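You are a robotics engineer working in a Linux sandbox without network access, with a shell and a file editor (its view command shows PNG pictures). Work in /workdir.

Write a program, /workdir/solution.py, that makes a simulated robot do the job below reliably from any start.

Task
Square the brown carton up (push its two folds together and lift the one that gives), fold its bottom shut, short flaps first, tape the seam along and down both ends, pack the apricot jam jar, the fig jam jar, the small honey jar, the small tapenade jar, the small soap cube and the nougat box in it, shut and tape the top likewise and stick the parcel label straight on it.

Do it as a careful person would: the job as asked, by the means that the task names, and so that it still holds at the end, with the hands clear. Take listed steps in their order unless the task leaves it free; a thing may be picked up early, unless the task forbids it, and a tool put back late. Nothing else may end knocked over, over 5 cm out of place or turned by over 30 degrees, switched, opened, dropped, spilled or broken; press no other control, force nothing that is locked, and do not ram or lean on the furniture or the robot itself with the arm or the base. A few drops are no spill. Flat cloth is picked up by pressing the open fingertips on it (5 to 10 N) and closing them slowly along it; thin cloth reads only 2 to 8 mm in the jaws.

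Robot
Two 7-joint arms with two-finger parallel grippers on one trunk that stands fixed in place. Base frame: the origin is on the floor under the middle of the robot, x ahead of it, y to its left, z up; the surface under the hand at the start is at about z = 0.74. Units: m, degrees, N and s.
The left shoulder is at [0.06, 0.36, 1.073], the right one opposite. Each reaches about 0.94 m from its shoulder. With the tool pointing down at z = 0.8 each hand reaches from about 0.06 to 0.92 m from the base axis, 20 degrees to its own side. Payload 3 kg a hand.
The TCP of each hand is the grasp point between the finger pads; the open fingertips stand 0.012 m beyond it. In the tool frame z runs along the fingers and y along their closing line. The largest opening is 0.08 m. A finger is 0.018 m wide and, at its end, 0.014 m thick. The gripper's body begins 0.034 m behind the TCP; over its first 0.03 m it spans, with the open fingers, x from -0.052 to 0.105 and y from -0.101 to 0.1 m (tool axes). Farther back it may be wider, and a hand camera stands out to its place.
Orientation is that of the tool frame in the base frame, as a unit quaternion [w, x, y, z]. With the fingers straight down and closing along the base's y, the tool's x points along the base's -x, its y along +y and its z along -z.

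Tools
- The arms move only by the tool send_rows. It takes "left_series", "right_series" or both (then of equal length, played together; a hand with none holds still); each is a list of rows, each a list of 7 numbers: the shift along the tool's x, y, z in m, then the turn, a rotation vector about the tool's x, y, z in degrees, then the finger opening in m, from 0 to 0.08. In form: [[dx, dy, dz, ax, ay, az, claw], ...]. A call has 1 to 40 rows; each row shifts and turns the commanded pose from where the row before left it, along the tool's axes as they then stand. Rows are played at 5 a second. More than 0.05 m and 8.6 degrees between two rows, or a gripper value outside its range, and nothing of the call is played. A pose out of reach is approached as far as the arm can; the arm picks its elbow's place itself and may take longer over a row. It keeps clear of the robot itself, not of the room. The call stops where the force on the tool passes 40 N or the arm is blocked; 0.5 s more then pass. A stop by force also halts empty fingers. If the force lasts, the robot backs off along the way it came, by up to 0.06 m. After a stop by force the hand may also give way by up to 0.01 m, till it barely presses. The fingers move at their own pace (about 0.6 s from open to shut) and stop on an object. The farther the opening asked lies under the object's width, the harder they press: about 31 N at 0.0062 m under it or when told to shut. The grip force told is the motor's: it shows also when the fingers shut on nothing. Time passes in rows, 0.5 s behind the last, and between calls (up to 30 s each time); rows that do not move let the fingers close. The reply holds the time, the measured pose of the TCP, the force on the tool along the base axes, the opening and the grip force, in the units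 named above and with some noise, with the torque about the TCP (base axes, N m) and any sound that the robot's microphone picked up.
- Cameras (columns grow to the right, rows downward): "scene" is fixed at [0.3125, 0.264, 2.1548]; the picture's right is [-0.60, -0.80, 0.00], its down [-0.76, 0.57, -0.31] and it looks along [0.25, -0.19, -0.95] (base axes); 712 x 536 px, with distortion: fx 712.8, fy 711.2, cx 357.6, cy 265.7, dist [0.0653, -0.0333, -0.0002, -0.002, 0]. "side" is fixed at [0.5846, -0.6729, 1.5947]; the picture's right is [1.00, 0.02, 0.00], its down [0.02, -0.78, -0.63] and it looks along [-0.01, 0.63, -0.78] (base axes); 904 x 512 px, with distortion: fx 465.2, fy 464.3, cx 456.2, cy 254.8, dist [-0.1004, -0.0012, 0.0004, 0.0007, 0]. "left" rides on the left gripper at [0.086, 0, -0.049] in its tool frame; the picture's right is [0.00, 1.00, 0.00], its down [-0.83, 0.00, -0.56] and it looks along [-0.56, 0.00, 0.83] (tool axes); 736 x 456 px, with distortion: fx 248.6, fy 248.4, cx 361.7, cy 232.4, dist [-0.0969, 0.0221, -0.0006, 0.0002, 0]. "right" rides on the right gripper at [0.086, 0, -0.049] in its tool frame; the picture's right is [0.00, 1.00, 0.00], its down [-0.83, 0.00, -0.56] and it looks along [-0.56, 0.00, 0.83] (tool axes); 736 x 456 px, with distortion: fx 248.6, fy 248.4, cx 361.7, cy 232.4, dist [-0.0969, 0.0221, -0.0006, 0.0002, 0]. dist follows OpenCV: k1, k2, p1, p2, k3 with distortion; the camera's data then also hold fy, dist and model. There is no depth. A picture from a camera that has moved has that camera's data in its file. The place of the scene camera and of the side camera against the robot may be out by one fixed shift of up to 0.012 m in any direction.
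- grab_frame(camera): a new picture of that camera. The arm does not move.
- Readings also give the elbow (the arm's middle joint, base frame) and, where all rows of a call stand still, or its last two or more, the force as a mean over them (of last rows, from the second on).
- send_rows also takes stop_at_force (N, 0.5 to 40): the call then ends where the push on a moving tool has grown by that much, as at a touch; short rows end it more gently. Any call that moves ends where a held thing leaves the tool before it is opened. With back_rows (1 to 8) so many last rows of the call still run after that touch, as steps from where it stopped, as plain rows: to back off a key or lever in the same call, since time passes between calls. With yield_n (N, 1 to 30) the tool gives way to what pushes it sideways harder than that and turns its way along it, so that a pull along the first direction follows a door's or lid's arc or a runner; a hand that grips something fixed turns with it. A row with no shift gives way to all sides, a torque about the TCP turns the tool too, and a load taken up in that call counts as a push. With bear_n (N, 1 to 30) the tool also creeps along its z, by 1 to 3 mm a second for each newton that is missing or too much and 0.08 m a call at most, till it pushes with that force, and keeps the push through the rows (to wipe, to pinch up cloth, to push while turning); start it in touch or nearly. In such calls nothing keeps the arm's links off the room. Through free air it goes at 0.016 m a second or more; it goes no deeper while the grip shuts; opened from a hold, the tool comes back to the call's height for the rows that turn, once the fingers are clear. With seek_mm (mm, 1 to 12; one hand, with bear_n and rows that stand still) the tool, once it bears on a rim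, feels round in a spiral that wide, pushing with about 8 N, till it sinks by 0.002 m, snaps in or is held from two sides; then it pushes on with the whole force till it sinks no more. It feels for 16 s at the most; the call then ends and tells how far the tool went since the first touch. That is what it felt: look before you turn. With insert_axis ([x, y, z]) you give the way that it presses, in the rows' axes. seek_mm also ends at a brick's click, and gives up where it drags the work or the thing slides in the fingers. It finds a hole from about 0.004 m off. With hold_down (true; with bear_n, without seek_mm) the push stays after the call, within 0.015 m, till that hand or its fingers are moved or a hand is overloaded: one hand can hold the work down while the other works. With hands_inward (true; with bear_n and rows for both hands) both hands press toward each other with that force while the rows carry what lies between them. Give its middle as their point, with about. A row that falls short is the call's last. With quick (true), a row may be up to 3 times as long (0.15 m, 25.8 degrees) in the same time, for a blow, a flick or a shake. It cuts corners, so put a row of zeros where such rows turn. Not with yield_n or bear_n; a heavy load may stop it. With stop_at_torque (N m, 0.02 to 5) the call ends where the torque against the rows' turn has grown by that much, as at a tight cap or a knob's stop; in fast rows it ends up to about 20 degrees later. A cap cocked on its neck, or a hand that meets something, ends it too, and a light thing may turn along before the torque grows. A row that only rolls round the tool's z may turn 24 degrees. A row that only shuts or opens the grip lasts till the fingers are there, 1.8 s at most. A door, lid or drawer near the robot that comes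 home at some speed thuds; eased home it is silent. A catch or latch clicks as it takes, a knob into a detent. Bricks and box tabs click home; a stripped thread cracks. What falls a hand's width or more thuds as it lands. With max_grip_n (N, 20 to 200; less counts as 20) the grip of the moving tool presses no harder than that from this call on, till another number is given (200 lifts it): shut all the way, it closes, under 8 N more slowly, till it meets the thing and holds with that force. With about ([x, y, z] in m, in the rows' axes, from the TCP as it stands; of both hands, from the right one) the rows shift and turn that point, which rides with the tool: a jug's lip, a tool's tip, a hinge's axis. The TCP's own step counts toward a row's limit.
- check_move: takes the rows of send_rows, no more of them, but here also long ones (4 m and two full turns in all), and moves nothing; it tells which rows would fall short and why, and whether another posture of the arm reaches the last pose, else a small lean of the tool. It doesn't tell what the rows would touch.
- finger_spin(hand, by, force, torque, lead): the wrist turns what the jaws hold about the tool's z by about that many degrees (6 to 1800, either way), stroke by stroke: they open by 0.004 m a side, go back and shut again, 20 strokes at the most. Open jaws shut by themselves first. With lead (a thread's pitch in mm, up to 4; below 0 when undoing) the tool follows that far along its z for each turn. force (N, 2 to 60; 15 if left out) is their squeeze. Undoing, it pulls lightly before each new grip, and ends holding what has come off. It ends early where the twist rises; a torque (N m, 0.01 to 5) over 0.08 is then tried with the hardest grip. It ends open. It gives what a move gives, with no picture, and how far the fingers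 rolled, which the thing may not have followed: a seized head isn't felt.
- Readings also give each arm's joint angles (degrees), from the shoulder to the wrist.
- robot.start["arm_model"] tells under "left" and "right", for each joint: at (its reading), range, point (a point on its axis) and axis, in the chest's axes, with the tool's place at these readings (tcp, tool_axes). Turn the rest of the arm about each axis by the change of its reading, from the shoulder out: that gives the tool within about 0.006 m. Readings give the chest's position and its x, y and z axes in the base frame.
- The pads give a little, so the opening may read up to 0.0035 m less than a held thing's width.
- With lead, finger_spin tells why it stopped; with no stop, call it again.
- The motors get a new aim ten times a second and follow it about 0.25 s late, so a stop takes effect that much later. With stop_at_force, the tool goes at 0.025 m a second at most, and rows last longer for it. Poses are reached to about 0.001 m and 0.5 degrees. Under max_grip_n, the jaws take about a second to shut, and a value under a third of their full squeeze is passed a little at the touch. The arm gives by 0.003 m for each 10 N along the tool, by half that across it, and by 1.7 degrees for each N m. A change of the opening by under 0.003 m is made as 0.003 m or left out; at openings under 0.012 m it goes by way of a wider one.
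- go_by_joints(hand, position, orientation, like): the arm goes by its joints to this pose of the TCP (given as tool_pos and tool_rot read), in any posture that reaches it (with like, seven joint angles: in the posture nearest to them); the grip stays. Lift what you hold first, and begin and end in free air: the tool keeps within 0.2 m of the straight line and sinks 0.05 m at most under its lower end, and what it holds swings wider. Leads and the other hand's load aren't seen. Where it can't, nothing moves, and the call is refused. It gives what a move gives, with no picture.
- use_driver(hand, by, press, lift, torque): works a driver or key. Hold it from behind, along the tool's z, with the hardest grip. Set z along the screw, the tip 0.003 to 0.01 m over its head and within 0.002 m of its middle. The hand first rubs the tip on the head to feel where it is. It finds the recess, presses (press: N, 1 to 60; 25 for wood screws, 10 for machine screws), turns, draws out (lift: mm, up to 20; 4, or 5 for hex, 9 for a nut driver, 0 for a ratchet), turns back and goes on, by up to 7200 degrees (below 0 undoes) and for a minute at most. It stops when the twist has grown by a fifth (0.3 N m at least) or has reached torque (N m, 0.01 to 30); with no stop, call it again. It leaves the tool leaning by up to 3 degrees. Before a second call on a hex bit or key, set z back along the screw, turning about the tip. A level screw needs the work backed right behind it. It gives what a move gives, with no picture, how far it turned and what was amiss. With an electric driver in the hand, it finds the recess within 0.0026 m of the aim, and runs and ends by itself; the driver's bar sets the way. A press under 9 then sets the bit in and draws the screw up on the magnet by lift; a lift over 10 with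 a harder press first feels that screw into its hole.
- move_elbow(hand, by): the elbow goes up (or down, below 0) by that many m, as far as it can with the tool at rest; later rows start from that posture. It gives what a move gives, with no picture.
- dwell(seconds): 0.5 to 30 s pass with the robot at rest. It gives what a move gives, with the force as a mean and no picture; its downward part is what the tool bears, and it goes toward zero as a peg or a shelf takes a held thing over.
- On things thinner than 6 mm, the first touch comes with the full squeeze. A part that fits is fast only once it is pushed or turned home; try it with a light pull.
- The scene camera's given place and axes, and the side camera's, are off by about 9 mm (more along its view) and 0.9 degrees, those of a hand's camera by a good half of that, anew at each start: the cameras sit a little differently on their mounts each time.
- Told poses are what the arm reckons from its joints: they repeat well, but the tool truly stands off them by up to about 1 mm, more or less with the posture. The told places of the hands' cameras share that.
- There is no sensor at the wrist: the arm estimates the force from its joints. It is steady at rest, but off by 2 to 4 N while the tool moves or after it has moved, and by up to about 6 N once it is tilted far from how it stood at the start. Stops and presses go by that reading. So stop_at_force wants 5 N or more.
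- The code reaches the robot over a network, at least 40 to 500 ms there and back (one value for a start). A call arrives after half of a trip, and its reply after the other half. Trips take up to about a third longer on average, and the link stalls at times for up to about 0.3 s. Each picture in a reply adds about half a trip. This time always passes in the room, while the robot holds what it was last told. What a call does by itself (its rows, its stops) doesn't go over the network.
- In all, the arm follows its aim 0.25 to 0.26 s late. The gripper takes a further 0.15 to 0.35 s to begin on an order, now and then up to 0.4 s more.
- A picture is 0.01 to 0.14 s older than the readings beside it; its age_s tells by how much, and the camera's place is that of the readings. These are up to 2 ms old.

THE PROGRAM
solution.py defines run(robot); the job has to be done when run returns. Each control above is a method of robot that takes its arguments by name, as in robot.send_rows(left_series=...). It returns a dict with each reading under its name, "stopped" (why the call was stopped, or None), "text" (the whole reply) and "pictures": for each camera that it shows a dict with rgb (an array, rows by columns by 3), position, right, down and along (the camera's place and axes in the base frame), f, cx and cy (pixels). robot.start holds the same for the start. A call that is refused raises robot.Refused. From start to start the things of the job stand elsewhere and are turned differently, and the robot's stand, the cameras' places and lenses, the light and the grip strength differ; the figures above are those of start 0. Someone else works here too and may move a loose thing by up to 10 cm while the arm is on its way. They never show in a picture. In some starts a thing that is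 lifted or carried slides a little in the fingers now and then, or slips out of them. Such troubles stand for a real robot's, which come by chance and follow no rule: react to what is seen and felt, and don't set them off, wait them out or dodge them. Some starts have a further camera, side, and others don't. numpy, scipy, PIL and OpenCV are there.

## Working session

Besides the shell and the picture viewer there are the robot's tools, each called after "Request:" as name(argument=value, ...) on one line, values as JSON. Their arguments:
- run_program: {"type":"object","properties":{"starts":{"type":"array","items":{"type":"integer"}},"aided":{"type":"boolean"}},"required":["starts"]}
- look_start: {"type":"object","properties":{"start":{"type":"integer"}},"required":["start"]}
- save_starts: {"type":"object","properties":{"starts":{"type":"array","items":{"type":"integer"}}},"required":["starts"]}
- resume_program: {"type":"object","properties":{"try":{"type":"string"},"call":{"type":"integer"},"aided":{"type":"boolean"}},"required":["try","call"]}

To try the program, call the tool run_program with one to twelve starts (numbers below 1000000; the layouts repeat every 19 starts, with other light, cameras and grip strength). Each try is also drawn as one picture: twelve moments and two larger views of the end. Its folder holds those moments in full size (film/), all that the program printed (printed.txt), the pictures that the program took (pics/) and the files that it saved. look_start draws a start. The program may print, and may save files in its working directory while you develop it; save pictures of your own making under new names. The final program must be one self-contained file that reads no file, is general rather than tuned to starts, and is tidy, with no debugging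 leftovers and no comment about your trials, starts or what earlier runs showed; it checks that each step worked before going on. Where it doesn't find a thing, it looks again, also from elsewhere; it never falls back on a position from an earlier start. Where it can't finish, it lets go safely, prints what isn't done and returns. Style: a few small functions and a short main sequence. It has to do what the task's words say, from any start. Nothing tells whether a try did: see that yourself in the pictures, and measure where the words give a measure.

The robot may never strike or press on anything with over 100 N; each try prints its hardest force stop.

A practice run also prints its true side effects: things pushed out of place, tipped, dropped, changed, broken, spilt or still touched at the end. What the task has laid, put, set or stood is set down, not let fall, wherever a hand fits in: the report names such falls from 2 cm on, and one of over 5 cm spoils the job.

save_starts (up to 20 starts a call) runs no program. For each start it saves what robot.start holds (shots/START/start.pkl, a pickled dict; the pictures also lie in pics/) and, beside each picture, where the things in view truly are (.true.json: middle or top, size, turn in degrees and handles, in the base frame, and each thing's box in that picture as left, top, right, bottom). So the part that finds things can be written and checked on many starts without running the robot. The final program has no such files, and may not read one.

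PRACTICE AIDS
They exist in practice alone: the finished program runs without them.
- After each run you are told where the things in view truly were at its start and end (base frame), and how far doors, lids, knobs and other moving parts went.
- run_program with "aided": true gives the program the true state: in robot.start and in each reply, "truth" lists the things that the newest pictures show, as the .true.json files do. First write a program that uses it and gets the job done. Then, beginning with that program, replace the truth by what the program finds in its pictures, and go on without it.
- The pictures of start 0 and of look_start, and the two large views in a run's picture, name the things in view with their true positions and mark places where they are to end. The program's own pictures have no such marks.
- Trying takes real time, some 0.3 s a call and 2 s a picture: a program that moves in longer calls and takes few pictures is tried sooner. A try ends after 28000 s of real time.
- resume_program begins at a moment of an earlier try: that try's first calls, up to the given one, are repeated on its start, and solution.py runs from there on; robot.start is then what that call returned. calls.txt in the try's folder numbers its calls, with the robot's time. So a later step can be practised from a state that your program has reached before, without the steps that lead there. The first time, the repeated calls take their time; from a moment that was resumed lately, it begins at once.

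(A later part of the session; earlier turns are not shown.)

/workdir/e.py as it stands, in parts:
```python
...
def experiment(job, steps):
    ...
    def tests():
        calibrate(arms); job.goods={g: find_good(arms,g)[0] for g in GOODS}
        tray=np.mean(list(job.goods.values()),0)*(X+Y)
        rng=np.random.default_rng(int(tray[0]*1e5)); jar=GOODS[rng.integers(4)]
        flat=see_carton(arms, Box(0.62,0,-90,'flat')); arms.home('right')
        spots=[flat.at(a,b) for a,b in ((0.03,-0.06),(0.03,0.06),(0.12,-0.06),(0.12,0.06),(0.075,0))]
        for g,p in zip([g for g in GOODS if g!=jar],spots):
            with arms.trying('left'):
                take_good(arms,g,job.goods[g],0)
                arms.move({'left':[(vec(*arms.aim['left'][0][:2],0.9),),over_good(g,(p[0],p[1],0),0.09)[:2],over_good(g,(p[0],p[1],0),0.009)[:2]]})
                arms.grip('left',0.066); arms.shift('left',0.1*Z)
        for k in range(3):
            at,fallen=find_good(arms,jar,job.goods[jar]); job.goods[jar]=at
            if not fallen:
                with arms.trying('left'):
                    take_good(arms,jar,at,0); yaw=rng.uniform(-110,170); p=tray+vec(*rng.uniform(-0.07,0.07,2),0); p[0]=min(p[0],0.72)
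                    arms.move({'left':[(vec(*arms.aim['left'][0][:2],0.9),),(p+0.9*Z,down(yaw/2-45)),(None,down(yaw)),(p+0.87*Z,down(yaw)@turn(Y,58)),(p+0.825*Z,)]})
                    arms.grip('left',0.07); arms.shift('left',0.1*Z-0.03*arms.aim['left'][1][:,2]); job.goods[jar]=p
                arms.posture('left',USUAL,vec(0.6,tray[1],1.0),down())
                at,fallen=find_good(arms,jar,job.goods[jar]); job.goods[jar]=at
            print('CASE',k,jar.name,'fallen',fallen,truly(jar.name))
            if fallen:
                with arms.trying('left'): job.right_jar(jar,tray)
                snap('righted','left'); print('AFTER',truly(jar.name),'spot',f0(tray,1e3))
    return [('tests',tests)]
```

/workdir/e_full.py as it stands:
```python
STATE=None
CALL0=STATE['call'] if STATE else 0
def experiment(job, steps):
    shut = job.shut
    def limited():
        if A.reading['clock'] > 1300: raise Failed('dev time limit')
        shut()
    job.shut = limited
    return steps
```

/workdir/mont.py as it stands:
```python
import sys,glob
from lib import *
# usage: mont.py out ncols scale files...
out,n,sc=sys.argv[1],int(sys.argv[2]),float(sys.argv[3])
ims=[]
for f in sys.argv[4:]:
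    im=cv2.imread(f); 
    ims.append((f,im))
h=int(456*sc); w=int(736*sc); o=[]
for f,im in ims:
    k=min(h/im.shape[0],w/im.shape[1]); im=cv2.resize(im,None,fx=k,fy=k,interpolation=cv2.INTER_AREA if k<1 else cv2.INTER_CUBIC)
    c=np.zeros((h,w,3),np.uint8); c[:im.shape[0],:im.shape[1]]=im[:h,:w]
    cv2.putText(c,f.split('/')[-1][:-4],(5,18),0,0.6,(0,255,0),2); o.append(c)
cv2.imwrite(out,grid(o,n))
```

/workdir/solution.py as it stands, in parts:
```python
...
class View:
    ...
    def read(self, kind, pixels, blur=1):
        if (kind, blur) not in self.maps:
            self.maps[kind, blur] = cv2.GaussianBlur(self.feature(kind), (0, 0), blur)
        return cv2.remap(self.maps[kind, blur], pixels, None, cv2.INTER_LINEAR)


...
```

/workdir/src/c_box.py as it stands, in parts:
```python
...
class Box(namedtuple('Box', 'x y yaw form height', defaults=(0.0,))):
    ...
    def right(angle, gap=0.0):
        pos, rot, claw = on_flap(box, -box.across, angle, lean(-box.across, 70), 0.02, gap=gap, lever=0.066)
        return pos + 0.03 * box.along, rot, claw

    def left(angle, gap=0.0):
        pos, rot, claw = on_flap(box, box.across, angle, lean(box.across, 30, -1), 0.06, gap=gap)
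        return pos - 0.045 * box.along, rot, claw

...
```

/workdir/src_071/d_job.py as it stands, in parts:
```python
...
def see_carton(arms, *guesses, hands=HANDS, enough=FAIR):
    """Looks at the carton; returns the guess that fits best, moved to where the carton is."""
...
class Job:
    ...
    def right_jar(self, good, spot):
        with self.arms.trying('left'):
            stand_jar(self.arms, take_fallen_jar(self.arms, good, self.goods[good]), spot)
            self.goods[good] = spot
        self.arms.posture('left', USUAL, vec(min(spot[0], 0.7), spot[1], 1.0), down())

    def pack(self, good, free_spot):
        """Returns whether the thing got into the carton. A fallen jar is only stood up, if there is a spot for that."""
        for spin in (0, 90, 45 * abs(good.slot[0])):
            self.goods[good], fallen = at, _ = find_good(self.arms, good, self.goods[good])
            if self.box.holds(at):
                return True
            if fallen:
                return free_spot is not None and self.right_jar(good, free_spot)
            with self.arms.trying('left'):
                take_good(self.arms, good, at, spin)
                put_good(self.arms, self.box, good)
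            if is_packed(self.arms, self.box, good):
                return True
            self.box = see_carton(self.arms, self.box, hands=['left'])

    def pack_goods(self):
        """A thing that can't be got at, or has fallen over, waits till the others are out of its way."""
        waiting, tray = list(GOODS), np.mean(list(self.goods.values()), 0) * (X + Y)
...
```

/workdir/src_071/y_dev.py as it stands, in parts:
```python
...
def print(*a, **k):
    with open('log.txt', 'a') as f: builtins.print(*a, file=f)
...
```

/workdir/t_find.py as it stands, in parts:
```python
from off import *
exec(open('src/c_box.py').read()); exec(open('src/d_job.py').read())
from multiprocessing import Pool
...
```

```bash
cd /workdir; for s in 95 96 97 98 99 112 113 104; do echo "-- $s"; grep -h 'CASE\|AFTER\|Trouble\|FAILED\|> fallen' runs/072_start$s/log.txt | cut -c1-150; done
```

```text
-- 95
CASE 0 apricot jam jar fallen 1 true 657,394,769 y-32 t97
   > fallen 657,396,66 0.7441134 true 657,394,769 y-32 t97
AFTER true 700,348,774 y-105 t0 spot 705,336,0
Trouble: a pose was out of reach
CASE 1 apricot jam jar fallen 1 true 709,288,769 y-61 t97
   > fallen 709,290,45 0.74258256 true 709,288,769 y-61 t97
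AFTER true 697,346,774 y-84 t0 spot 705,336,0
CASE 2 apricot jam jar fallen 1 true 679,378,769 y105 t97
   > fallen 680,378,-35 0.63905936 true 679,378,769 y105 t97
AFTER true 703,350,774 y-52 t0 spot 705,336,0
-- 96
Trouble: a pose was out of reach
Trouble: a pose was out of reach
CASE 0 apricot jam jar fallen 1 true 716,281,773 y112 t82
   > fallen 717,278,109 0.5840394 true 716,281,773 y112 t82
AFTER true 772,238,774 y-60 t0 spot 777,232,0
CASE 1 apricot jam jar fallen 1 true 704,268,769 y19 t97
   > fallen 704,266,-77 0.75715667 true 704,268,769 y19 t97
AFTER true 763,240,774 y11 t0 spot 777,232,0
Trouble: a pose was out of reach
CASE 2 apricot jam jar fallen 0 true 678,204,779 y98 t18
-- 97
CASE 0 apricot jam jar fallen 1 true 712,428,769 y43 t97
   > fallen 713,429,136 0.71117574 true 712,428,769 y43 t97
AFTER true 742,388,774 y-145 t0 spot 747,376,0
Trouble: a pose was out of reach
CASE 1 apricot jam jar fallen 0 true 710,437,774 y108 t0
CASE 2 apricot jam jar fallen 1 true 798,372,769 y-158 t97
   > fallen 799,373,119 0.6784536 true 798,372,769 y-158 t97
AFTER true 743,386,774 y74 t0 spot 747,376,0
-- 98
Trouble: a pose was out of reach
Trouble: a pose was out of reach
Trouble: a pose was out of reach
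CASE 0 small tapenade jar fallen 1 true 651,315,769 y-38 t97
   > fallen 653,315,53 0.7722586 true 651,315,769 y-38 t97
AFTER true 614,267,774 y-149 t0 spot 620,255,0
Trouble: a pose was out of reach
CASE 1 small tapenade jar fallen 0 true 669,208,774 y85 t0
CASE 2 small tapenade jar fallen 1 true 569,199,769 y-40 t97
   > fallen 568,197,-92 0.73932874 true 569,199,769 y-40 t97
AFTER true 612,266,774 y111 t0 spot 620,255,0
-- 99
Trouble: a pose was out of reach
CASE 0 small tapenade jar fallen 0 true 677,280,774 y180 t0
CASE 1 small tapenade jar fallen 1 true 695,279,769 y164 t97
   > fallen 695,279,-108 0.7327543 true 695,279,769 y164 t97
AFTER true 733,335,774 y-153 t0 spot 740,324,0
CASE 2 small tapenade jar fallen 1 true 667,308,769 y157 t97
   > fallen 665,308,-109 0.7652558 true 667,308,769 y157 t97
AFTER true 736,337,774 y-122 t0 spot 740,324,0
-- 112
Trouble: stopped in row 4 (left hand): the held thing left the tool; the commanded pose is now the measured one
CASE 0 small tapenade jar fallen 1 true 649,305,769 y124 t97
   > fallen 648,306,51 0.72480994 true 649,305,769 y124 t97
AFTER true 633,324,774 y98 t0 spot 638,317,-0
CASE 1 small tapenade jar fallen 1 true 656,249,773 y131 t81
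   > fallen 660,255,-94 0.54670227 true 656,249,773 y131 t81
AFTER true 632,329,774 y125 t0 spot 638,317,-0
CASE 2 small tapenade jar fallen 1 true 612,386,769 y75 t97
   > fallen 611,386,-16 0.69798607 true 612,386,769 y75 t97
AFTER true 630,328,774 y26 t0 spot 638,317,-0
-- 113
Trouble: a pose was out of reach
Trouble: a pose was out of reach
Trouble: a pose was out of reach
Trouble: a pose was out of reach
CASE 0 small honey jar fallen 1 true 713,184,769 y-77 t97
   > fallen 715,184,21 0.77827454 true 713,184,769 y-77 t97
AFTER true 658,216,774 y-105 t0 spot 665,204,-0
CASE 1 small honey jar fallen 1 true 671,261,769 y-144 t97
   > fallen 671,259,-94 0.673772 true 671,261,769 y-144 t97
AFTER true 658,216,774 y130 t0 spot 665,204,-0
CASE 2 small honey jar fallen 1 true 620,268,769 y20 t97
   > fallen 621,269,96 0.65413857 true 620,268,769 y20 t97
AFTER true 658,217,774 y147 t0 spot 665,204,-0
-- 104
Trouble: a pose was out of reach
Trouble: stopped in row 4 (left hand): the held thing left the tool; the commanded pose is now the measured one
Trouble: a pose was out of reach
CASE 0 fig jam jar fallen 1 true 681,315,769 y70 t97
   > fallen 683,314,-11 0.68319976 true 681,315,769 y70 t97
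Trouble: the fingers did not find the fig jam jar
AFTER true 681,315,769 y70 t97 spot 606,356,-0
CASE 1 fig jam jar fallen 1 true 681,315,769 y70 t97
   > fallen 683,315,-11 0.71304274 true 681,315,769 y70 t97
Trouble: the fingers did not find the fig jam jar
AFTER true 681,315,769 y70 t97 spot 606,356,-0
CASE 2 fig jam jar fallen 1 true 681,315,769 y70 t97
   > fallen 683,315,-12 0.7153752 true 681,315,769 y70 t97
Trouble: the fingers did not find the fig jam jar
AFTER true 682,315,769 y70 t97 spot 606,356,-0
```

```bash
cd /workdir && python - <<'EOF'
import glob,json
for s in (128,):
    fs=sorted(glob.glob(f'runs/071_start{s}/pics/*right.png'),key=lambda f:int(f.split('/')[-1].split('_')[0]))
    print(' '.join('%s(%.2f,%.2f,%.2f)'%(f.split('/')[-1].split('_')[0],*json.load(open(f[:-3]+'json'))['position']) for f in fs[8:]))
for s in (130,):
    fs=sorted(glob.glob(f'runs/071_start{s}/pics/*left.png'),key=lambda f:int(f.split('/')[-1].split('_')[0]))
    print(' '.join('%s(%.2f,%.2f,%.2f)'%(f.split('/')[-1].split('_')[0],*json.load(open(f[:-3]+'json'))['position']) for f in fs[22:45]))
EOF
```

```text
064(0.53,-0.28,1.03) 068(0.49,-0.20,1.09) 077(0.43,-0.13,1.09) 100(0.44,-0.15,1.10) 115(0.47,-0.17,1.19) 122(0.47,-0.16,1.19) 133(0.47,-0.17,1.19) 141(0.48,-0.16,1.19) 155(0.48,-0.16,1.12) 157(0.53,-0.18,1.03) 163(0.52,-0.17,0.82) 167(0.81,-0.02,1.12) 215(0.53,-0.18,1.03) 218(0.48,-0.16,1.17) 222(0.84,-0.16,1.09) 226(0.48,-0.16,1.13) 238(0.47,-0.16,1.16) 252(0.44,-0.17,1.16) 259(0.44,-0.17,1.13) 267(0.44,-0.17,1.12) 356(0.44,-0.17,1.10) 364(0.44,-0.17,1.10) 371(0.44,-0.17,1.12) 383(0.44,-0.17,1.09) 385(0.53,-0.18,1.03) 390(0.52,-0.17,0.82) 400(0.53,-0.18,1.03) 412(0.50,-0.17,1.03) 415(0.45,-0.17,1.10) 419(0.81,-0.16,1.02) 429(0.45,-0.17,1.09) 431(0.53,-0.17,1.03) 437(0.52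,-0.17,0.82) 441(0.78,-0.02,1.06) 484(0.53,-0.17,1.03) 488(0.45,-0.17,1.10) 491(0.81,-0.15,1.02) 495(0.45,-0.17,1.09) 498(0.60,-0.36,1.03) 522(0.45,-0.17,1.09)
257(0.44,0.18,1.12) 261(0.53,0.33,1.03) 264(0.65,0.41,0.92) 272(0.48,-0.02,1.05) 274(0.45,0.18,1.10) 276(0.54,0.33,1.03) 278(0.57,0.33,0.92) 288(0.48,-0.02,1.05) 290(0.45,0.34,1.03) 292(0.57,0.42,0.93) 302(0.48,-0.02,1.05) 304(0.52,0.25,1.03) 306(0.64,0.33,0.92) 316(0.48,-0.02,1.05) 318(0.44,0.26,1.03) 320(0.56,0.33,0.93) 329(0.48,-0.02,1.05) 331(0.54,0.41,1.03) 334(0.67,0.50,0.91) 343(0.48,-0.02,1.05) 345(0.47,0.43,1.03) 347(0.59,0.50,0.92) 352(0.48,-0.02,1.05)
```

```bash
cd /workdir && python mont.py m.png 3 0.6 runs/071_start128/pics/{390,400,412,415,419,431}_right.png runs/071_start130/pics/{264,272,276}_left.png; sed -n 345,372p runs/071_start128/calls.txt | tr '\n' ';'
```

```text
345 758.1 s send_rows;346 760.3 s send_rows;347 762.3 s send_rows;348 764.0 s send_rows;349 766.0 s send_rows;350 769.1 s send_rows;351 770.9 s go_by_joints;352 772.8 s send_rows;353 772.9 s grab_frame;354 777.3 s send_rows;355 785.0 s send_rows;356 788.4 s send_rows;357 790.2 s send_rows;358 795.9 s send_rows;359 798.5 s send_rows;360 800.3 s send_rows;361 801.8 s send_rows;362 804.0 s send_rows;363 805.5 s send_rows;364 805.6 s grab_frame;365 809.9 s send_rows;366 810.0 s grab_frame;367 810.1 s grab_frame;368 815.1 s send_rows;369 815.2 s grab_frame;370 815.3 s grab_frame;371 822.3 s send_rows;372 826.7 s send_rows;
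```

View /workdir/m.png

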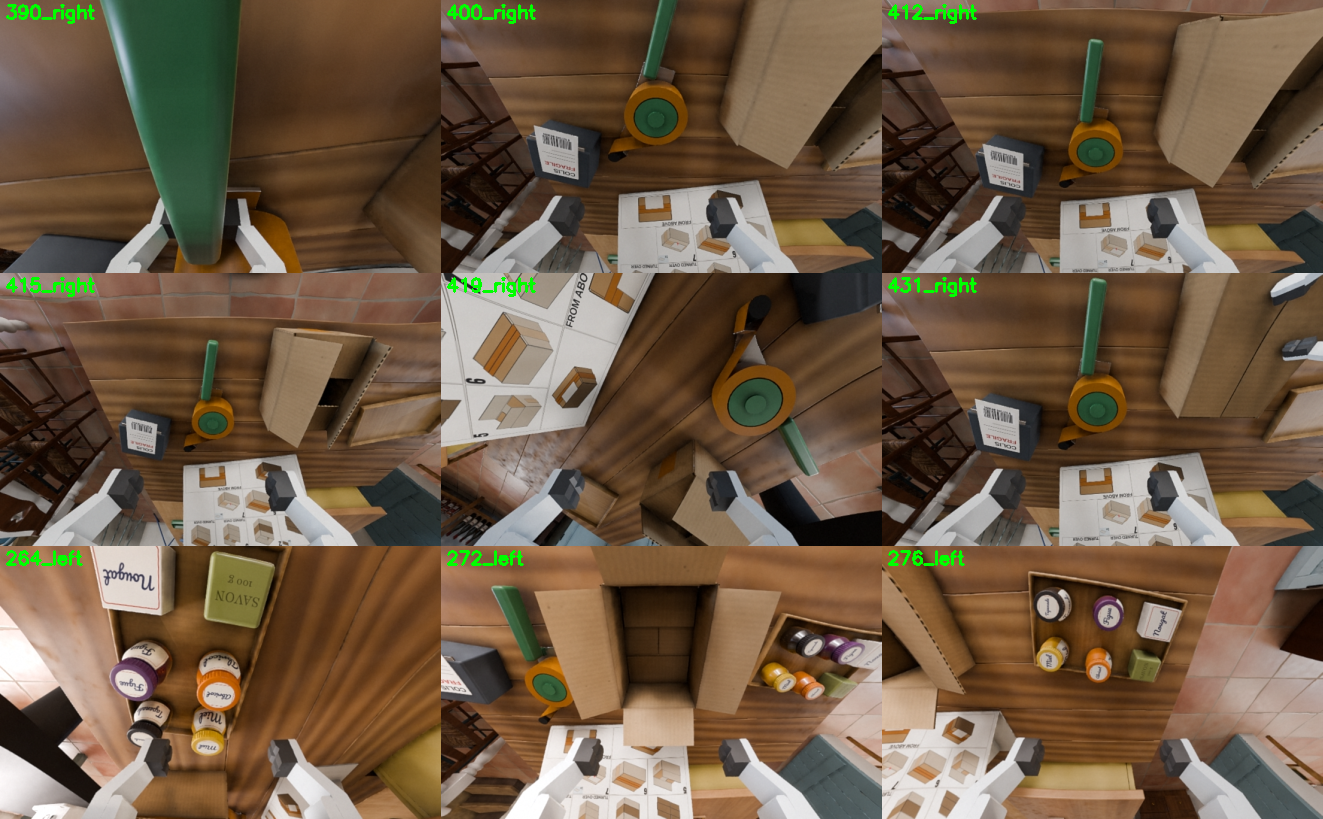

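```bash
cd /workdir && cat > /tmp/p.py <<'EOF'
s=open('src/d_job.py').read()
old='''            if fallen:
                return free_spot is not None and self.right_jar(good, free_spot)
'''
new='''            if fallen:
                if free_spot is not None:
                    self.right_jar(good, free_spot)
                break
'''
assert old in s; s=s.replace(old,new)
old='''            self.box = see_carton(self.arms, self.box, hands=['left'])

'''
new='''            self.box = see_carton(self.arms, self.box, hands=['left'])
        return False

'''
assert old in s; s=s.replace(old,new)
open('src/d_job.py','w').write(s)
EOF
python /tmp/p.py; cp e_full.py e.py; ./B clean >/dev/null; python fake.py 2>&1 | tail -2; diff solution.py solution_071.py
```

```text
Stopped, as the tape does not lie as it should. Not done: shut and tape the bottom; turn the carton over; pack the goods; fold the top; shut and tape the top; stick the label on; take the hands clear
695.8999999999994 82
828c828
<         self.low = max(-0.052, 0.005 - box.height / 2)      # the roller goes no lower than the middle of a wall
---
>         self.low = max(-0.052, 0.005 - box.height / 2)      # the tabs end short of those that come from below
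1256,1258c1256
<                 if free_spot is not None:
<                     self.right_jar(good, free_spot)
<                 break
---
>                 return free_spot is not None and self.right_jar(good, free_spot)
1265d1262
<         return False
```

Request:
run_program(starts=[131,132,133,134,135,136,137,148,167,186,203,219])

```text
start 131: the program ran to its end; ended at 949 s after 394 calls; force stops 0; side effects: none; picture: runs/073_start131/film.png
truly, at the start (base frame, m): brown carton middle [0.633, 0.06, 0.741], turned -64.0 degrees; apricot jam jar middle [0.627, 0.278, 0.774], turned 71.0 degrees; brown carton inside top [0.595, 0.041, 0.813], turned -64.0 degrees; fig jam jar middle [0.654, 0.355, 0.774], turned 71.0 degrees; small honey jar middle [0.546, 0.306, 0.774], turned 71.0 degrees; small tapenade jar middle [0.573, 0.383, 0.774], turned 71.0 degrees; small soap cube middle [0.707, 0.25, 0.767], turned 71.0 degrees; nougat box middle [0.734, 0.327, 0.765], turned 71.0 degrees; parcel label middle [0.664, -0.419, 0.815], turned -75.0 degrees; goods tray middle [0.64, 0.317, 0.748], turned 71.0 degrees; brown carton back bottom flap middle [0.62, -0.102, 0.75], turned to 0.0 degrees (shut 90.0, open 0.0); green tape gun middle [0.665, -0.246, 0.769], turned -4.0 degrees; brown carton back wall middle [0.695, -0.066, 0.75], turned to 178.0 degrees (shut 90.0, open 0.0); brown carton left wall middle [0.62, 0.087, 0.747], turned to 2.0 degrees (shut 90.0, open 0.0); brown carton front bottom flap middle [0.559, 0.023, 0.741], turned to 0.0 degrees (shut 90.0, open 0.0); brown carton left bottom flap middle [0.548, 0.052, 0.747], turned to 0.0 degrees (shut 90.0, open 0.0)
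truly, at the end (base frame, m): brown carton middle [0.572, 0.05, 0.789], turned 0.0 degrees; apricot jam jar middle [0.642, -0.051, 0.775], turned 71.0 degrees; brown carton inside top [0.572, -0.021, 0.747], turned 0.0 degrees; small honey jar middle [0.504, -0.052, 0.775], turned 70.0 degrees; small tapenade jar middle [0.506, 0.014, 0.775], turned 70.0 degrees; small soap cube middle [0.573, -0.053, 0.765], turned 90.0 degrees; nougat box middle [0.573, 0.014, 0.763], turned 90.0 degrees; parcel label middle [0.564, 0.004, 0.838], turned -90.0 degrees; brown carton back top flap middle [0.572, -0.057, 0.836], turned to 90.1 degrees (shut 90.0, open 0.0); brown carton left top flap middle [0.506, -0.021, 0.833], turned to 89.9 degrees (shut 90.0, open 0.0); brown carton back wall middle [0.573, -0.093, 0.789], turned to 90.3 degrees (shut 90.0, open 0.0); brown carton front top flap middle [0.572, 0.015, 0.836], turned to 90.2 degrees (shut 90.0, open 0.0); goods tray middle [0.64, 0.317, 0.748], turned 71.0 degrees; brown carton left wall middle [0.471, -0.022, 0.789], turned to 89.7 degrees (shut 90.0, open 0.0); green tape gun middle [0.669, -0.241, 0.769], turned -2.0 degrees; brown carton right top flap middle [0.638, -0.021, 0.833], turned to 89.9 degrees (shut 90.0, open 0.0)
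truly, parts that move: brown carton back bottom flap turns from 90 (shut) to 0 (open) degrees: 0 at the start, -57.8 to 90.3 on the way, 90 at the end; brown carton back wall turns from 90 (shut) to 0 (open) degrees: 178 at the start, 45.3 to 178 on the way, 90.3 at the end; brown carton left wall turns from 90 (shut) to 0 (open) degrees: 2 at the start, 2 to 134.7 on the way, 89.7 at the end; brown carton front bottom flap turns from 90 (shut) to 0 (open) degrees: 0 at the start, -56.6 to 90.3 on the way, 90 at the end; brown carton left bottom flap turns from 90 (shut) to 0 (open) degrees: 0 at the start, 0 to 102.7 on the way, 89.7 at the end; brown carton right bottom flap turns from 90 (shut) to 0 (open) degrees: -0 at the start, -0 to 102.8 on the way, 89.7 at the end; brown carton left top flap turns from 90 (shut) to 0 (open) degrees: 0 at the start, -98.8 to 113.6 on the way, 89.9 at the end; brown carton right wall turns from 90 (shut) to 0 (open) degrees: 2 at the start, 2 to 89.7 on the way, 89.7 at the end

start 132: the program ran to its end; ended at 1068 s after 399 calls; force stops 0; side effects: none; picture: runs/073_start132/film.png
truly, at the start (base frame, m): brown carton middle [0.612, -0.063, 0.741], turned -89.0 degrees; apricot jam jar middle [0.694, 0.233, 0.774], turned -134.0 degrees; brown carton inside top [0.57, -0.064, 0.813], turned -89.0 degrees; fig jam jar middle [0.636, 0.174, 0.774], turned -134.0 degrees; small honey jar middle [0.755, 0.174, 0.774], turned -134.0 degrees; small tapenade jar middle [0.697, 0.115, 0.774], turned -134.0 degrees; small soap cube middle [0.633, 0.292, 0.767], turned -134.0 degrees; nougat box middle [0.576, 0.234, 0.765], turned -134.0 degrees; parcel label middle [0.659, -0.562, 0.815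], turned -84.0 degrees; brown carton back bottom flap middle [0.532, -0.205, 0.75], turned to 0.0 degrees (shut 90.0, open 0.0); brown carton right bottom flap middle [0.536, -0.235, 0.744], turned to -0.0 degrees (shut 90.0, open 0.0); goods tray middle [0.665, 0.204, 0.748], turned -134.0 degrees; brown carton back wall middle [0.615, -0.203, 0.75], turned to 178.0 degrees (shut 90.0, open 0.0); brown carton front bottom flap middle [0.529, -0.065, 0.741], turned to 0.0 degrees (shut 90.0, open 0.0); green tape gun middle [0.59, -0.378, 0.769], turned 8.0 degrees; brown carton left bottom flap middle [0.532, -0.035, 0.747], turned to 0.0 degrees (shut 90.0, open 0.0)
truly, at the end (base frame, m): brown carton middle [0.573, -0.011, 0.789], turned 0.0 degrees; apricot jam jar middle [0.643, -0.112, 0.775], turned -135.0 degrees; brown carton inside top [0.573, -0.083, 0.747], turned 0.0 degrees; fig jam jar middle [0.645, -0.046, 0.775], turned -135.0 degrees; small honey jar middle [0.505, -0.111, 0.775], turned -135.0 degrees; small tapenade jar middle [0.506, -0.044, 0.775], turned -135.0 degrees; small soap cube middle [0.576, -0.114, 0.765], turned -90.0 degrees; nougat box middle [0.576, -0.046, 0.763], turned -90.0 degrees; parcel label middle [0.563, -0.057, 0.838], turned -90.0 degrees; brown carton back top flap middle [0.574, -0.119, 0.836], turned to 89.8 degrees (shut 90.0, open 0.0); brown carton left top flap middle [0.508, -0.082, 0.833], turned to 89.7 degrees (shut 90.0, open 0.0); brown carton back wall middle [0.574, -0.154, 0.789], turned to 90.5 degrees (shut 90.0, open 0.0); brown carton left wall middle [0.472, -0.083, 0.789], turned to 89.5 degrees (shut 90.0, open 0.0); brown carton front top flap middle [0.573, -0.047, 0.836], turned to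 90.0 degrees (shut 90.0, open 0.0); green tape gun middle [0.593, -0.383, 0.769], turned 9.0 degrees; brown carton right top flap middle [0.64, -0.083, 0.833], turned to 89.7 degrees (shut 90.0, open 0.0)
truly, parts that move: brown carton back bottom flap turns from 90 (shut) to 0 (open) degrees: 0 at the start, -56.9 to 90.2 on the way, 90 at the end; brown carton right bottom flap turns from 90 (shut) to 0 (open) degrees: -0 at the start, -0 to 102.7 on the way, 89.7 at the end; brown carton back wall turns from 90 (shut) to 0 (open) degrees: 178 at the start, 45.9 to 178 on the way, 90.5 at the end; brown carton front bottom flap turns from 90 (shut) to 0 (open) degrees: 0 at the start, -56.9 to 90.3 on the way, 90 at the end; brown carton left bottom flap turns from 90 (shut) to 0 (open) degrees: 0 at the start, 0 to 102.5 on the way, 89.7 at the end; brown carton right top flap turns from 90 (shut) to 0 (open) degrees: -0 at the start, -100.3 to 114.1 on the way, 89.7 at the end; brown carton back top flap turns from 90 (shut) to 0 (open) degrees: 0 at the start, -124.4 to 90 on the way, 89.8 at the end; brown carton left wall turns from 90 (shut) to 0 (open) degrees: 2 at the start, 2 to 103.8 on the way, 89.5 at the end

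start 133: the program ran to its end; ended at 901 s after 405 calls; force stops 0; side effects: none; picture: runs/073_start133/film.png
truly, at the start (base frame, m): brown carton middle [0.552, 0.057, 0.741], turned -55.0 degrees; apricot jam jar middle [0.734, 0.365, 0.774], turned -134.0 degrees; brown carton inside top [0.517, 0.033, 0.813], turned -55.0 degrees; fig jam jar middle [0.677, 0.305, 0.774], turned -134.0 degrees; small honey jar middle [0.796, 0.306, 0.774], turned -134.0 degrees; small tapenade jar middle [0.739, 0.247, 0.774], turned -134.0 degrees; small soap cube middle [0.673, 0.423, 0.767], turned -134.0 degrees; nougat box middle [0.616, 0.364, 0.765], turned -134.0 degrees; parcel label middle [0.62, -0.454, 0.815], turned -99.0 degrees; brown carton back bottom flap middle [0.564, -0.105, 0.75], turned to 0.0 degrees (shut 90.0, open 0.0); brown carton front bottom flap middle [0.484, 0.009, 0.741], turned to 0.0 degrees (shut 90.0, open 0.0); brown carton left bottom flap middle [0.469, 0.036, 0.747], turned to 0.0 degrees (shut 90.0, open 0.0); goods tray middle [0.706, 0.335, 0.748], turned -134.0 degrees; brown carton back wall middle [0.632, -0.058, 0.75], turned to 178.0 degrees (shut 90.0, open 0.0); brown carton left top flap middle [0.599, 0.127, 0.747], turned to 0.0 degrees (shut 90.0, open 0.0); brown carton left wall middle [0.534, 0.081, 0.747], turned to 2.0 degrees (shut 90.0, open 0.0)
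truly, at the end (base frame, m): brown carton middle [0.57, 0.049, 0.789], turned 0.0 degrees; apricot jam jar middle [0.64, -0.053, 0.775], turned -135.0 degrees; brown carton inside top [0.57, -0.022, 0.747], turned 0.0 degrees; fig jam jar middle [0.641, 0.013, 0.775], turned -134.0 degrees; small honey jar middle [0.518, -0.052, 0.775], turned -136.0 degrees; small tapenade jar middle [0.5, 0.014, 0.775], turned -137.0 degrees; small soap cube middle [0.571, -0.053, 0.765], turned -90.0 degrees; nougat box middle [0.569, 0.014, 0.763], turned -90.0 degrees; parcel label middle [0.57, 0.005, 0.838], turned -90.0 degrees; brown carton back top flap middle [0.571, -0.058, 0.836], turned to 90.1 degrees (shut 90.0, open 0.0); brown carton left top flap middle [0.505, -0.022, 0.833], turned to 89.9 degrees (shut 90.0, open 0.0); green tape gun middle [0.609, -0.289, 0.769], turned -5.0 degrees; brown carton back wall middle [0.571, -0.094, 0.789], turned to 90.6 degrees (shut 90.0, open 0.0); brown carton front top flap middle [0.57, 0.014, 0.836], turned to 90.2 degrees (shut 90.0, open 0.0); brown carton left wall middle [0.469, -0.022, 0.789], turned to 89.4 degrees (shut 90.0, open 0.0); brown carton right top flap middle [0.637, -0.023, 0.833], turned to 89.9 degrees (shut 90.0, open 0.0)
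truly, parts that move: brown carton back bottom flap turns from 90 (shut) to 0 (open) degrees: 0 at the start, -57.5 to 90.3 on the way, 90 at the end; brown carton front bottom flap turns from 90 (shut) to 0 (open) degrees: 0 at the start, -56.4 to 90.3 on the way, 90 at the end; brown carton left bottom flap turns from 90 (shut) to 0 (open) degrees: 0 at the start, 0 to 102.7 on the way, 89.7 at the end; brown carton back wall turns from 90 (shut) to 0 (open) degrees: 178 at the start, 45.6 to 178 on the way, 90.6 at the end; brown carton left top flap turns from 90 (shut) to 0 (open) degrees: 0 at the start, -99.3 to 112.3 on the way, 89.9 at the end; brown carton left wall turns from 90 (shut) to 0 (open) degrees: 2 at the start, 2 to 134.4 on the way, 89.4 at the end; brown carton front top flap turns from 90 (shut) to 0 (open) degrees: 0 at the start, -145.4 to 90.3 on the way, 90.2 at the end; brown carton right bottom flap turns from 90 (shut) to 0 (open) degrees: -0 at the start, -0 to 102.9 on the way, 89.7 at the end

start 134: the program ran to its end; ended at 1098 s after 469 calls; force stops 0; side effects: none; picture: runs/073_start134/film.png
truly, at the start (base frame, m): brown carton middle [0.616, -0.018, 0.741], turned -71.0 degrees; apricot jam jar middle [0.778, 0.273, 0.774], turned -89.0 degrees; brown carton inside top [0.576, -0.032, 0.813], turned -71.0 degrees; fig jam jar middle [0.779, 0.191, 0.774], turned -89.0 degrees; small honey jar middle [0.863, 0.274, 0.774], turned -89.0 degrees; small tapenade jar middle [0.864, 0.192, 0.774], turned -89.0 degrees; small soap cube middle [0.693, 0.272, 0.767], turned -89.0 degrees; nougat box middle [0.694, 0.19, 0.765], turned -89.0 degrees; parcel label middle [0.74, -0.507, 0.815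], turned -87.0 degrees; brown carton back bottom flap middle [0.582, -0.178, 0.75], turned to 0.0 degrees (shut 90.0, open 0.0); brown carton right bottom flap middle [0.595, -0.205, 0.744], turned to -0.0 degrees (shut 90.0, open 0.0); green tape gun middle [0.664, -0.318, 0.769], turned 1.0 degrees; brown carton back wall middle [0.66, -0.151, 0.75], turned to 178.0 degrees (shut 90.0, open 0.0); brown carton front bottom flap middle [0.537, -0.045, 0.741], turned to 0.0 degrees (shut 90.0, open 0.0); brown carton back top flap middle [0.739, -0.124, 0.75], turned to 0.0 degrees (shut 90.0, open 0.0); brown carton left bottom flap middle [0.531, -0.015, 0.747], turned to 0.0 degrees (shut 90.0, open 0.0)
truly, at the end (base frame, m): brown carton middle [0.57, 0.04, 0.789], turned 0.0 degrees; apricot jam jar middle [0.632, -0.063, 0.775], turned -80.0 degrees; brown carton inside top [0.57, -0.032, 0.747], turned 0.0 degrees; fig jam jar middle [0.639, 0.004, 0.775], turned -89.0 degrees; small honey jar middle [0.495, -0.06, 0.775], turned -90.0 degrees; small soap cube middle [0.568, -0.062, 0.765], turned -91.0 degrees; nougat box middle [0.569, 0.004, 0.763], turned -91.0 degrees; parcel label middle [0.562, -0.005, 0.838], turned -91.0 degrees; brown carton back top flap middle [0.569, -0.068, 0.836], turned to 90.1 degrees (shut 90.0, open 0.0); brown carton left top flap middle [0.504, -0.032, 0.833], turned to 89.9 degrees (shut 90.0, open 0.0); brown carton back wall middle [0.569, -0.104, 0.789], turned to 89.8 degrees (shut 90.0, open 0.0); brown carton left wall middle [0.468, -0.032, 0.789], turned to 90.2 degrees (shut 90.0, open 0.0); brown carton front top flap middle [0.57, 0.004, 0.836], turned to 90.2 degrees (shut 90.0, open 0.0); brown carton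 right top flap middle [0.636, -0.032, 0.833], turned to 89.9 degrees (shut 90.0, open 0.0); green tape gun middle [0.668, -0.314, 0.769], turned 3.0 degrees; brown carton back bottom flap middle [0.569, -0.068, 0.741], turned to 90.0 degrees (shut 90.0, open 0.0)
truly, parts that move: brown carton back bottom flap turns from 90 (shut) to 0 (open) degrees: 0 at the start, -56.3 to 90.3 on the way, 90 at the end; brown carton right bottom flap turns from 90 (shut) to 0 (open) degrees: -0 at the start, -0 to 102.7 on the way, 89.7 at the end; brown carton back wall turns from 90 (shut) to 0 (open) degrees: 178 at the start, 46.3 to 178 on the way, 89.8 at the end; brown carton front bottom flap turns from 90 (shut) to 0 (open) degrees: 0 at the start, -56.3 to 90.3 on the way, 90 at the end; brown carton back top flap turns from 90 (shut) to 0 (open) degrees: 0 at the start, -123.4 to 90.3 on the way, 90.1 at the end; brown carton left bottom flap turns from 90 (shut) to 0 (open) degrees: 0 at the start, 0 to 102.6 on the way, 89.7 at the end; brown carton right top flap turns from 90 (shut) to 0 (open) degrees: -0 at the start, -98.5 to 112.4 on the way, 89.9 at the end; brown carton left wall turns from 90 (shut) to 0 (open) degrees: 2 at the start, 2 to 133.7 on the way, 90.2 at the end
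Trouble: stopped in row 12 (right hand): the held thing left the tool; the commanded pose is now the measured one
Trouble: stopped in row 13 (right hand): the held thing left the tool; the commanded pose is now the measured one

start 135: the program ran to its end; ended at 974 s after 418 calls; force stops 0; side effects: none; picture: runs/073_start135/film.png
truly, at the start (base frame, m): brown carton middle [0.615, 0.085, 0.741], turned -81.0 degrees; apricot jam jar middle [0.789, 0.38, 0.774], turned -174.0 degrees; brown carton inside top [0.573, 0.078, 0.813], turned -81.0 degrees; fig jam jar middle [0.707, 0.371, 0.774], turned -174.0 degrees; small honey jar middle [0.798, 0.296, 0.774], turned -174.0 degrees; small tapenade jar middle [0.717, 0.287, 0.774], turned -174.0 degrees; small soap cube middle [0.779, 0.465, 0.767], turned -174.0 degrees; nougat box middle [0.698, 0.456, 0.765], turned -174.0 degrees; parcel label middle [0.714, -0.402, 0.815], turned -87.0 degrees; brown carton right bottom flap middle [0.564, -0.096, 0.744], turned to -0.0 degrees (shut 90.0, open 0.0); brown carton back bottom flap middle [0.556, -0.066, 0.75], turned to 0.0 degrees (shut 90.0, open 0.0); brown carton back wall middle [0.637, -0.053, 0.75], turned to 178.0 degrees (shut 90.0, open 0.0); brown carton right wall middle [0.642, -0.083, 0.744], turned to 2.0 degrees (shut 90.0, open 0.0); green tape gun middle [0.674, -0.233, 0.769], turned 6.0 degrees; brown carton right top flap middle [0.721, -0.07, 0.744], turned to -0.0 degrees (shut 90.0, open 0.0); brown carton back top flap middle [0.719, -0.04, 0.75], turned to 0.0 degrees (shut 90.0, open 0.0)
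truly, at the end (base frame, m): brown carton middle [0.571, 0.059, 0.789], turned -1.0 degrees; apricot jam jar middle [0.639, -0.043, 0.775], turned -172.0 degrees; brown carton inside top [0.57, -0.013, 0.747], turned -1.0 degrees; fig jam jar middle [0.641, 0.023, 0.775], turned -173.0 degrees; small honey jar middle [0.51, -0.041, 0.775], turned -172.0 degrees; small tapenade jar middle [0.504, 0.024, 0.775], turned -173.0 degrees; small soap cube middle [0.571, -0.043, 0.765], turned 179.0 degrees; nougat box middle [0.572, 0.023, 0.763], turned 179.0 degrees; parcel label middle [0.563, 0.014, 0.838], turned -91.0 degrees; brown carton back top flap middle [0.572, -0.049, 0.836], turned to 90.1 degrees (shut 90.0, open 0.0); brown carton left top flap middle [0.505, -0.011, 0.833], turned to 89.9 degrees (shut 90.0, open 0.0); brown carton back wall middle [0.571, -0.084, 0.789], turned to 90.8 degrees (shut 90.0, open 0.0); brown carton front top flap middle [0.571, 0.023, 0.836], turned to 90.2 degrees (shut 90.0, open 0.0); green tape gun middle [0.663, -0.233, 0.769], turned 8.0 degrees; brown carton left wall middle [0.47, -0.011, 0.789], turned to 89.2 degrees (shut 90.0, open 0.0); brown carton right top flap middle [0.637, -0.014, 0.833], turned to 89.9 degrees (shut 90.0, open 0.0)
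truly, parts that move: brown carton right bottom flap turns from 90 (shut) to 0 (open) degrees: -0 at the start, -0 to 102.7 on the way, 89.7 at the end; brown carton back bottom flap turns from 90 (shut) to 0 (open) degrees: 0 at the start, -56.2 to 90.3 on the way, 90 at the end; brown carton back wall turns from 90 (shut) to 0 (open) degrees: 178 at the start, 46 to 178 on the way, 90.8 at the end; brown carton right wall turns from 90 (shut) to 0 (open) degrees: 2 at the start, 2 to 134 on the way, 89.2 at the end; brown carton right top flap turns from 90 (shut) to 0 (open) degrees: -0 at the start, -98.2 to 114.1 on the way, 89.9 at the end; brown carton back top flap turns from 90 (shut) to 0 (open) degrees: 0 at the start, -124.2 to 90.3 on the way, 90.1 at the end; brown carton left bottom flap turns from 90 (shut) to 0 (open) degrees: 0 at the start, 0 to 102.8 on the way, 89.7 at the end; brown carton left wall turns from 90 (shut) to 0 (open) degrees: 2 at the start, 2 to 100.8 on the way, 89.2 at the end

start 136: the program ran to its end; ended at 1136 s after 457 calls; force stops 0; side effects: none; picture: runs/073_start136/film.png
truly, at the start (base frame, m): brown carton middle [0.666, -0.041, 0.741], turned -123.0 degrees; apricot jam jar middle [0.661, 0.257, 0.774], turned -179.0 degrees; brown carton inside top [0.631, -0.018, 0.813], turned -123.0 degrees; fig jam jar middle [0.579, 0.255, 0.774], turned -179.0 degrees; small honey jar middle [0.663, 0.172, 0.774], turned -179.0 degrees; small tapenade jar middle [0.581, 0.17, 0.774], turned -179.0 degrees; small soap cube middle [0.659, 0.342, 0.767], turned -179.0 degrees; nougat box middle [0.578, 0.34, 0.765], turned -179.0 degrees; parcel label middle [0.689, -0.509, 0.815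], turned -92.0 degrees; goods tray middle [0.62, 0.256, 0.748], turned -179.0 degrees; brown carton back wall middle [0.59, -0.158, 0.75], turned to 178.0 degrees (shut 90.0, open 0.0); brown carton back top flap middle [0.659, -0.203, 0.75], turned to 0.0 degrees (shut 90.0, open 0.0); brown carton back bottom flap middle [0.52, -0.113, 0.75], turned to 0.0 degrees (shut 90.0, open 0.0); brown carton right bottom flap middle [0.506, -0.14, 0.744], turned to -0.0 degrees (shut 90.0, open 0.0); green tape gun middle [0.671, -0.344, 0.769], turned -1.0 degrees; brown carton front top flap middle [0.735, -0.086, 0.741], turned to 0.0 degrees (shut 90.0, open 0.0)
truly, at the end (base frame, m): brown carton middle [0.572, 0.021, 0.789], turned -1.0 degrees; apricot jam jar middle [0.64, -0.081, 0.775], turned -179.0 degrees; brown carton inside top [0.571, -0.05, 0.747], turned -1.0 degrees; fig jam jar middle [0.638, -0.014, 0.775], turned -179.0 degrees; small honey jar middle [0.502, -0.08, 0.775], turned -171.0 degrees; small tapenade jar middle [0.504, -0.014, 0.775], turned 93.0 degrees; small soap cube middle [0.572, -0.082, 0.765], turned 179.0 degrees; nougat box middle [0.572, -0.015, 0.763], turned 179.0 degrees; parcel label middle [0.573, -0.025, 0.838], turned -90.0 degrees; brown carton back top flap middle [0.572, -0.086, 0.836], turned to 90.1 degrees (shut 90.0, open 0.0); brown carton left top flap middle [0.506, -0.049, 0.833], turned to 89.9 degrees (shut 90.0, open 0.0); brown carton back wall middle [0.571, -0.122, 0.789], turned to 90.6 degrees (shut 90.0, open 0.0); brown carton left wall middle [0.47, -0.049, 0.789], turned to 89.4 degrees (shut 90.0, open 0.0); goods tray middle [0.62, 0.256, 0.748], turned -179.0 degrees; brown carton front top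 flap middle [0.572, -0.014, 0.836], turned to 90.2 degrees (shut 90.0, open 0.0); brown carton right top flap middle [0.638, -0.052, 0.833], turned to 89.9 degrees (shut 90.0, open 0.0)
truly, parts that move: brown carton back wall turns from 90 (shut) to 0 (open) degrees: 178 at the start, 46.7 to 178 on the way, 90.6 at the end; brown carton back top flap turns from 90 (shut) to 0 (open) degrees: 0 at the start, -122.9 to 90.3 on the way, 90.1 at the end; brown carton back bottom flap turns from 90 (shut) to 0 (open) degrees: 0 at the start, -56.7 to 90.3 on the way, 90 at the end; brown carton right bottom flap turns from 90 (shut) to 0 (open) degrees: -0 at the start, -0 to 102.9 on the way, 89.7 at the end; brown carton front top flap turns from 90 (shut) to 0 (open) degrees: 0 at the start, -145.8 to 90.3 on the way, 90.2 at the end; brown carton left bottom flap turns from 90 (shut) to 0 (open) degrees: 0 at the start, 0 to 102.6 on the way, 89.7 at the end; brown carton right wall turns from 90 (shut) to 0 (open) degrees: 2 at the start, 2 to 133.3 on the way, 89.4 at the end; brown carton right top flap turns from 90 (shut) to 0 (open) degrees: -0 at the start, -97.1 to 112.9 on the way, 89.9 at the end
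Trouble: stopped in row 4 (left hand): the held thing left the tool; the commanded pose is now the measured one
Trouble: stopped in row 8 (right hand): the held thing left the tool; the commanded pose is now the measured one

start 137: the program ran to its end; ended at 912 s after 394 calls; force stops 0; side effects: none; picture: runs/073_start137/film.png
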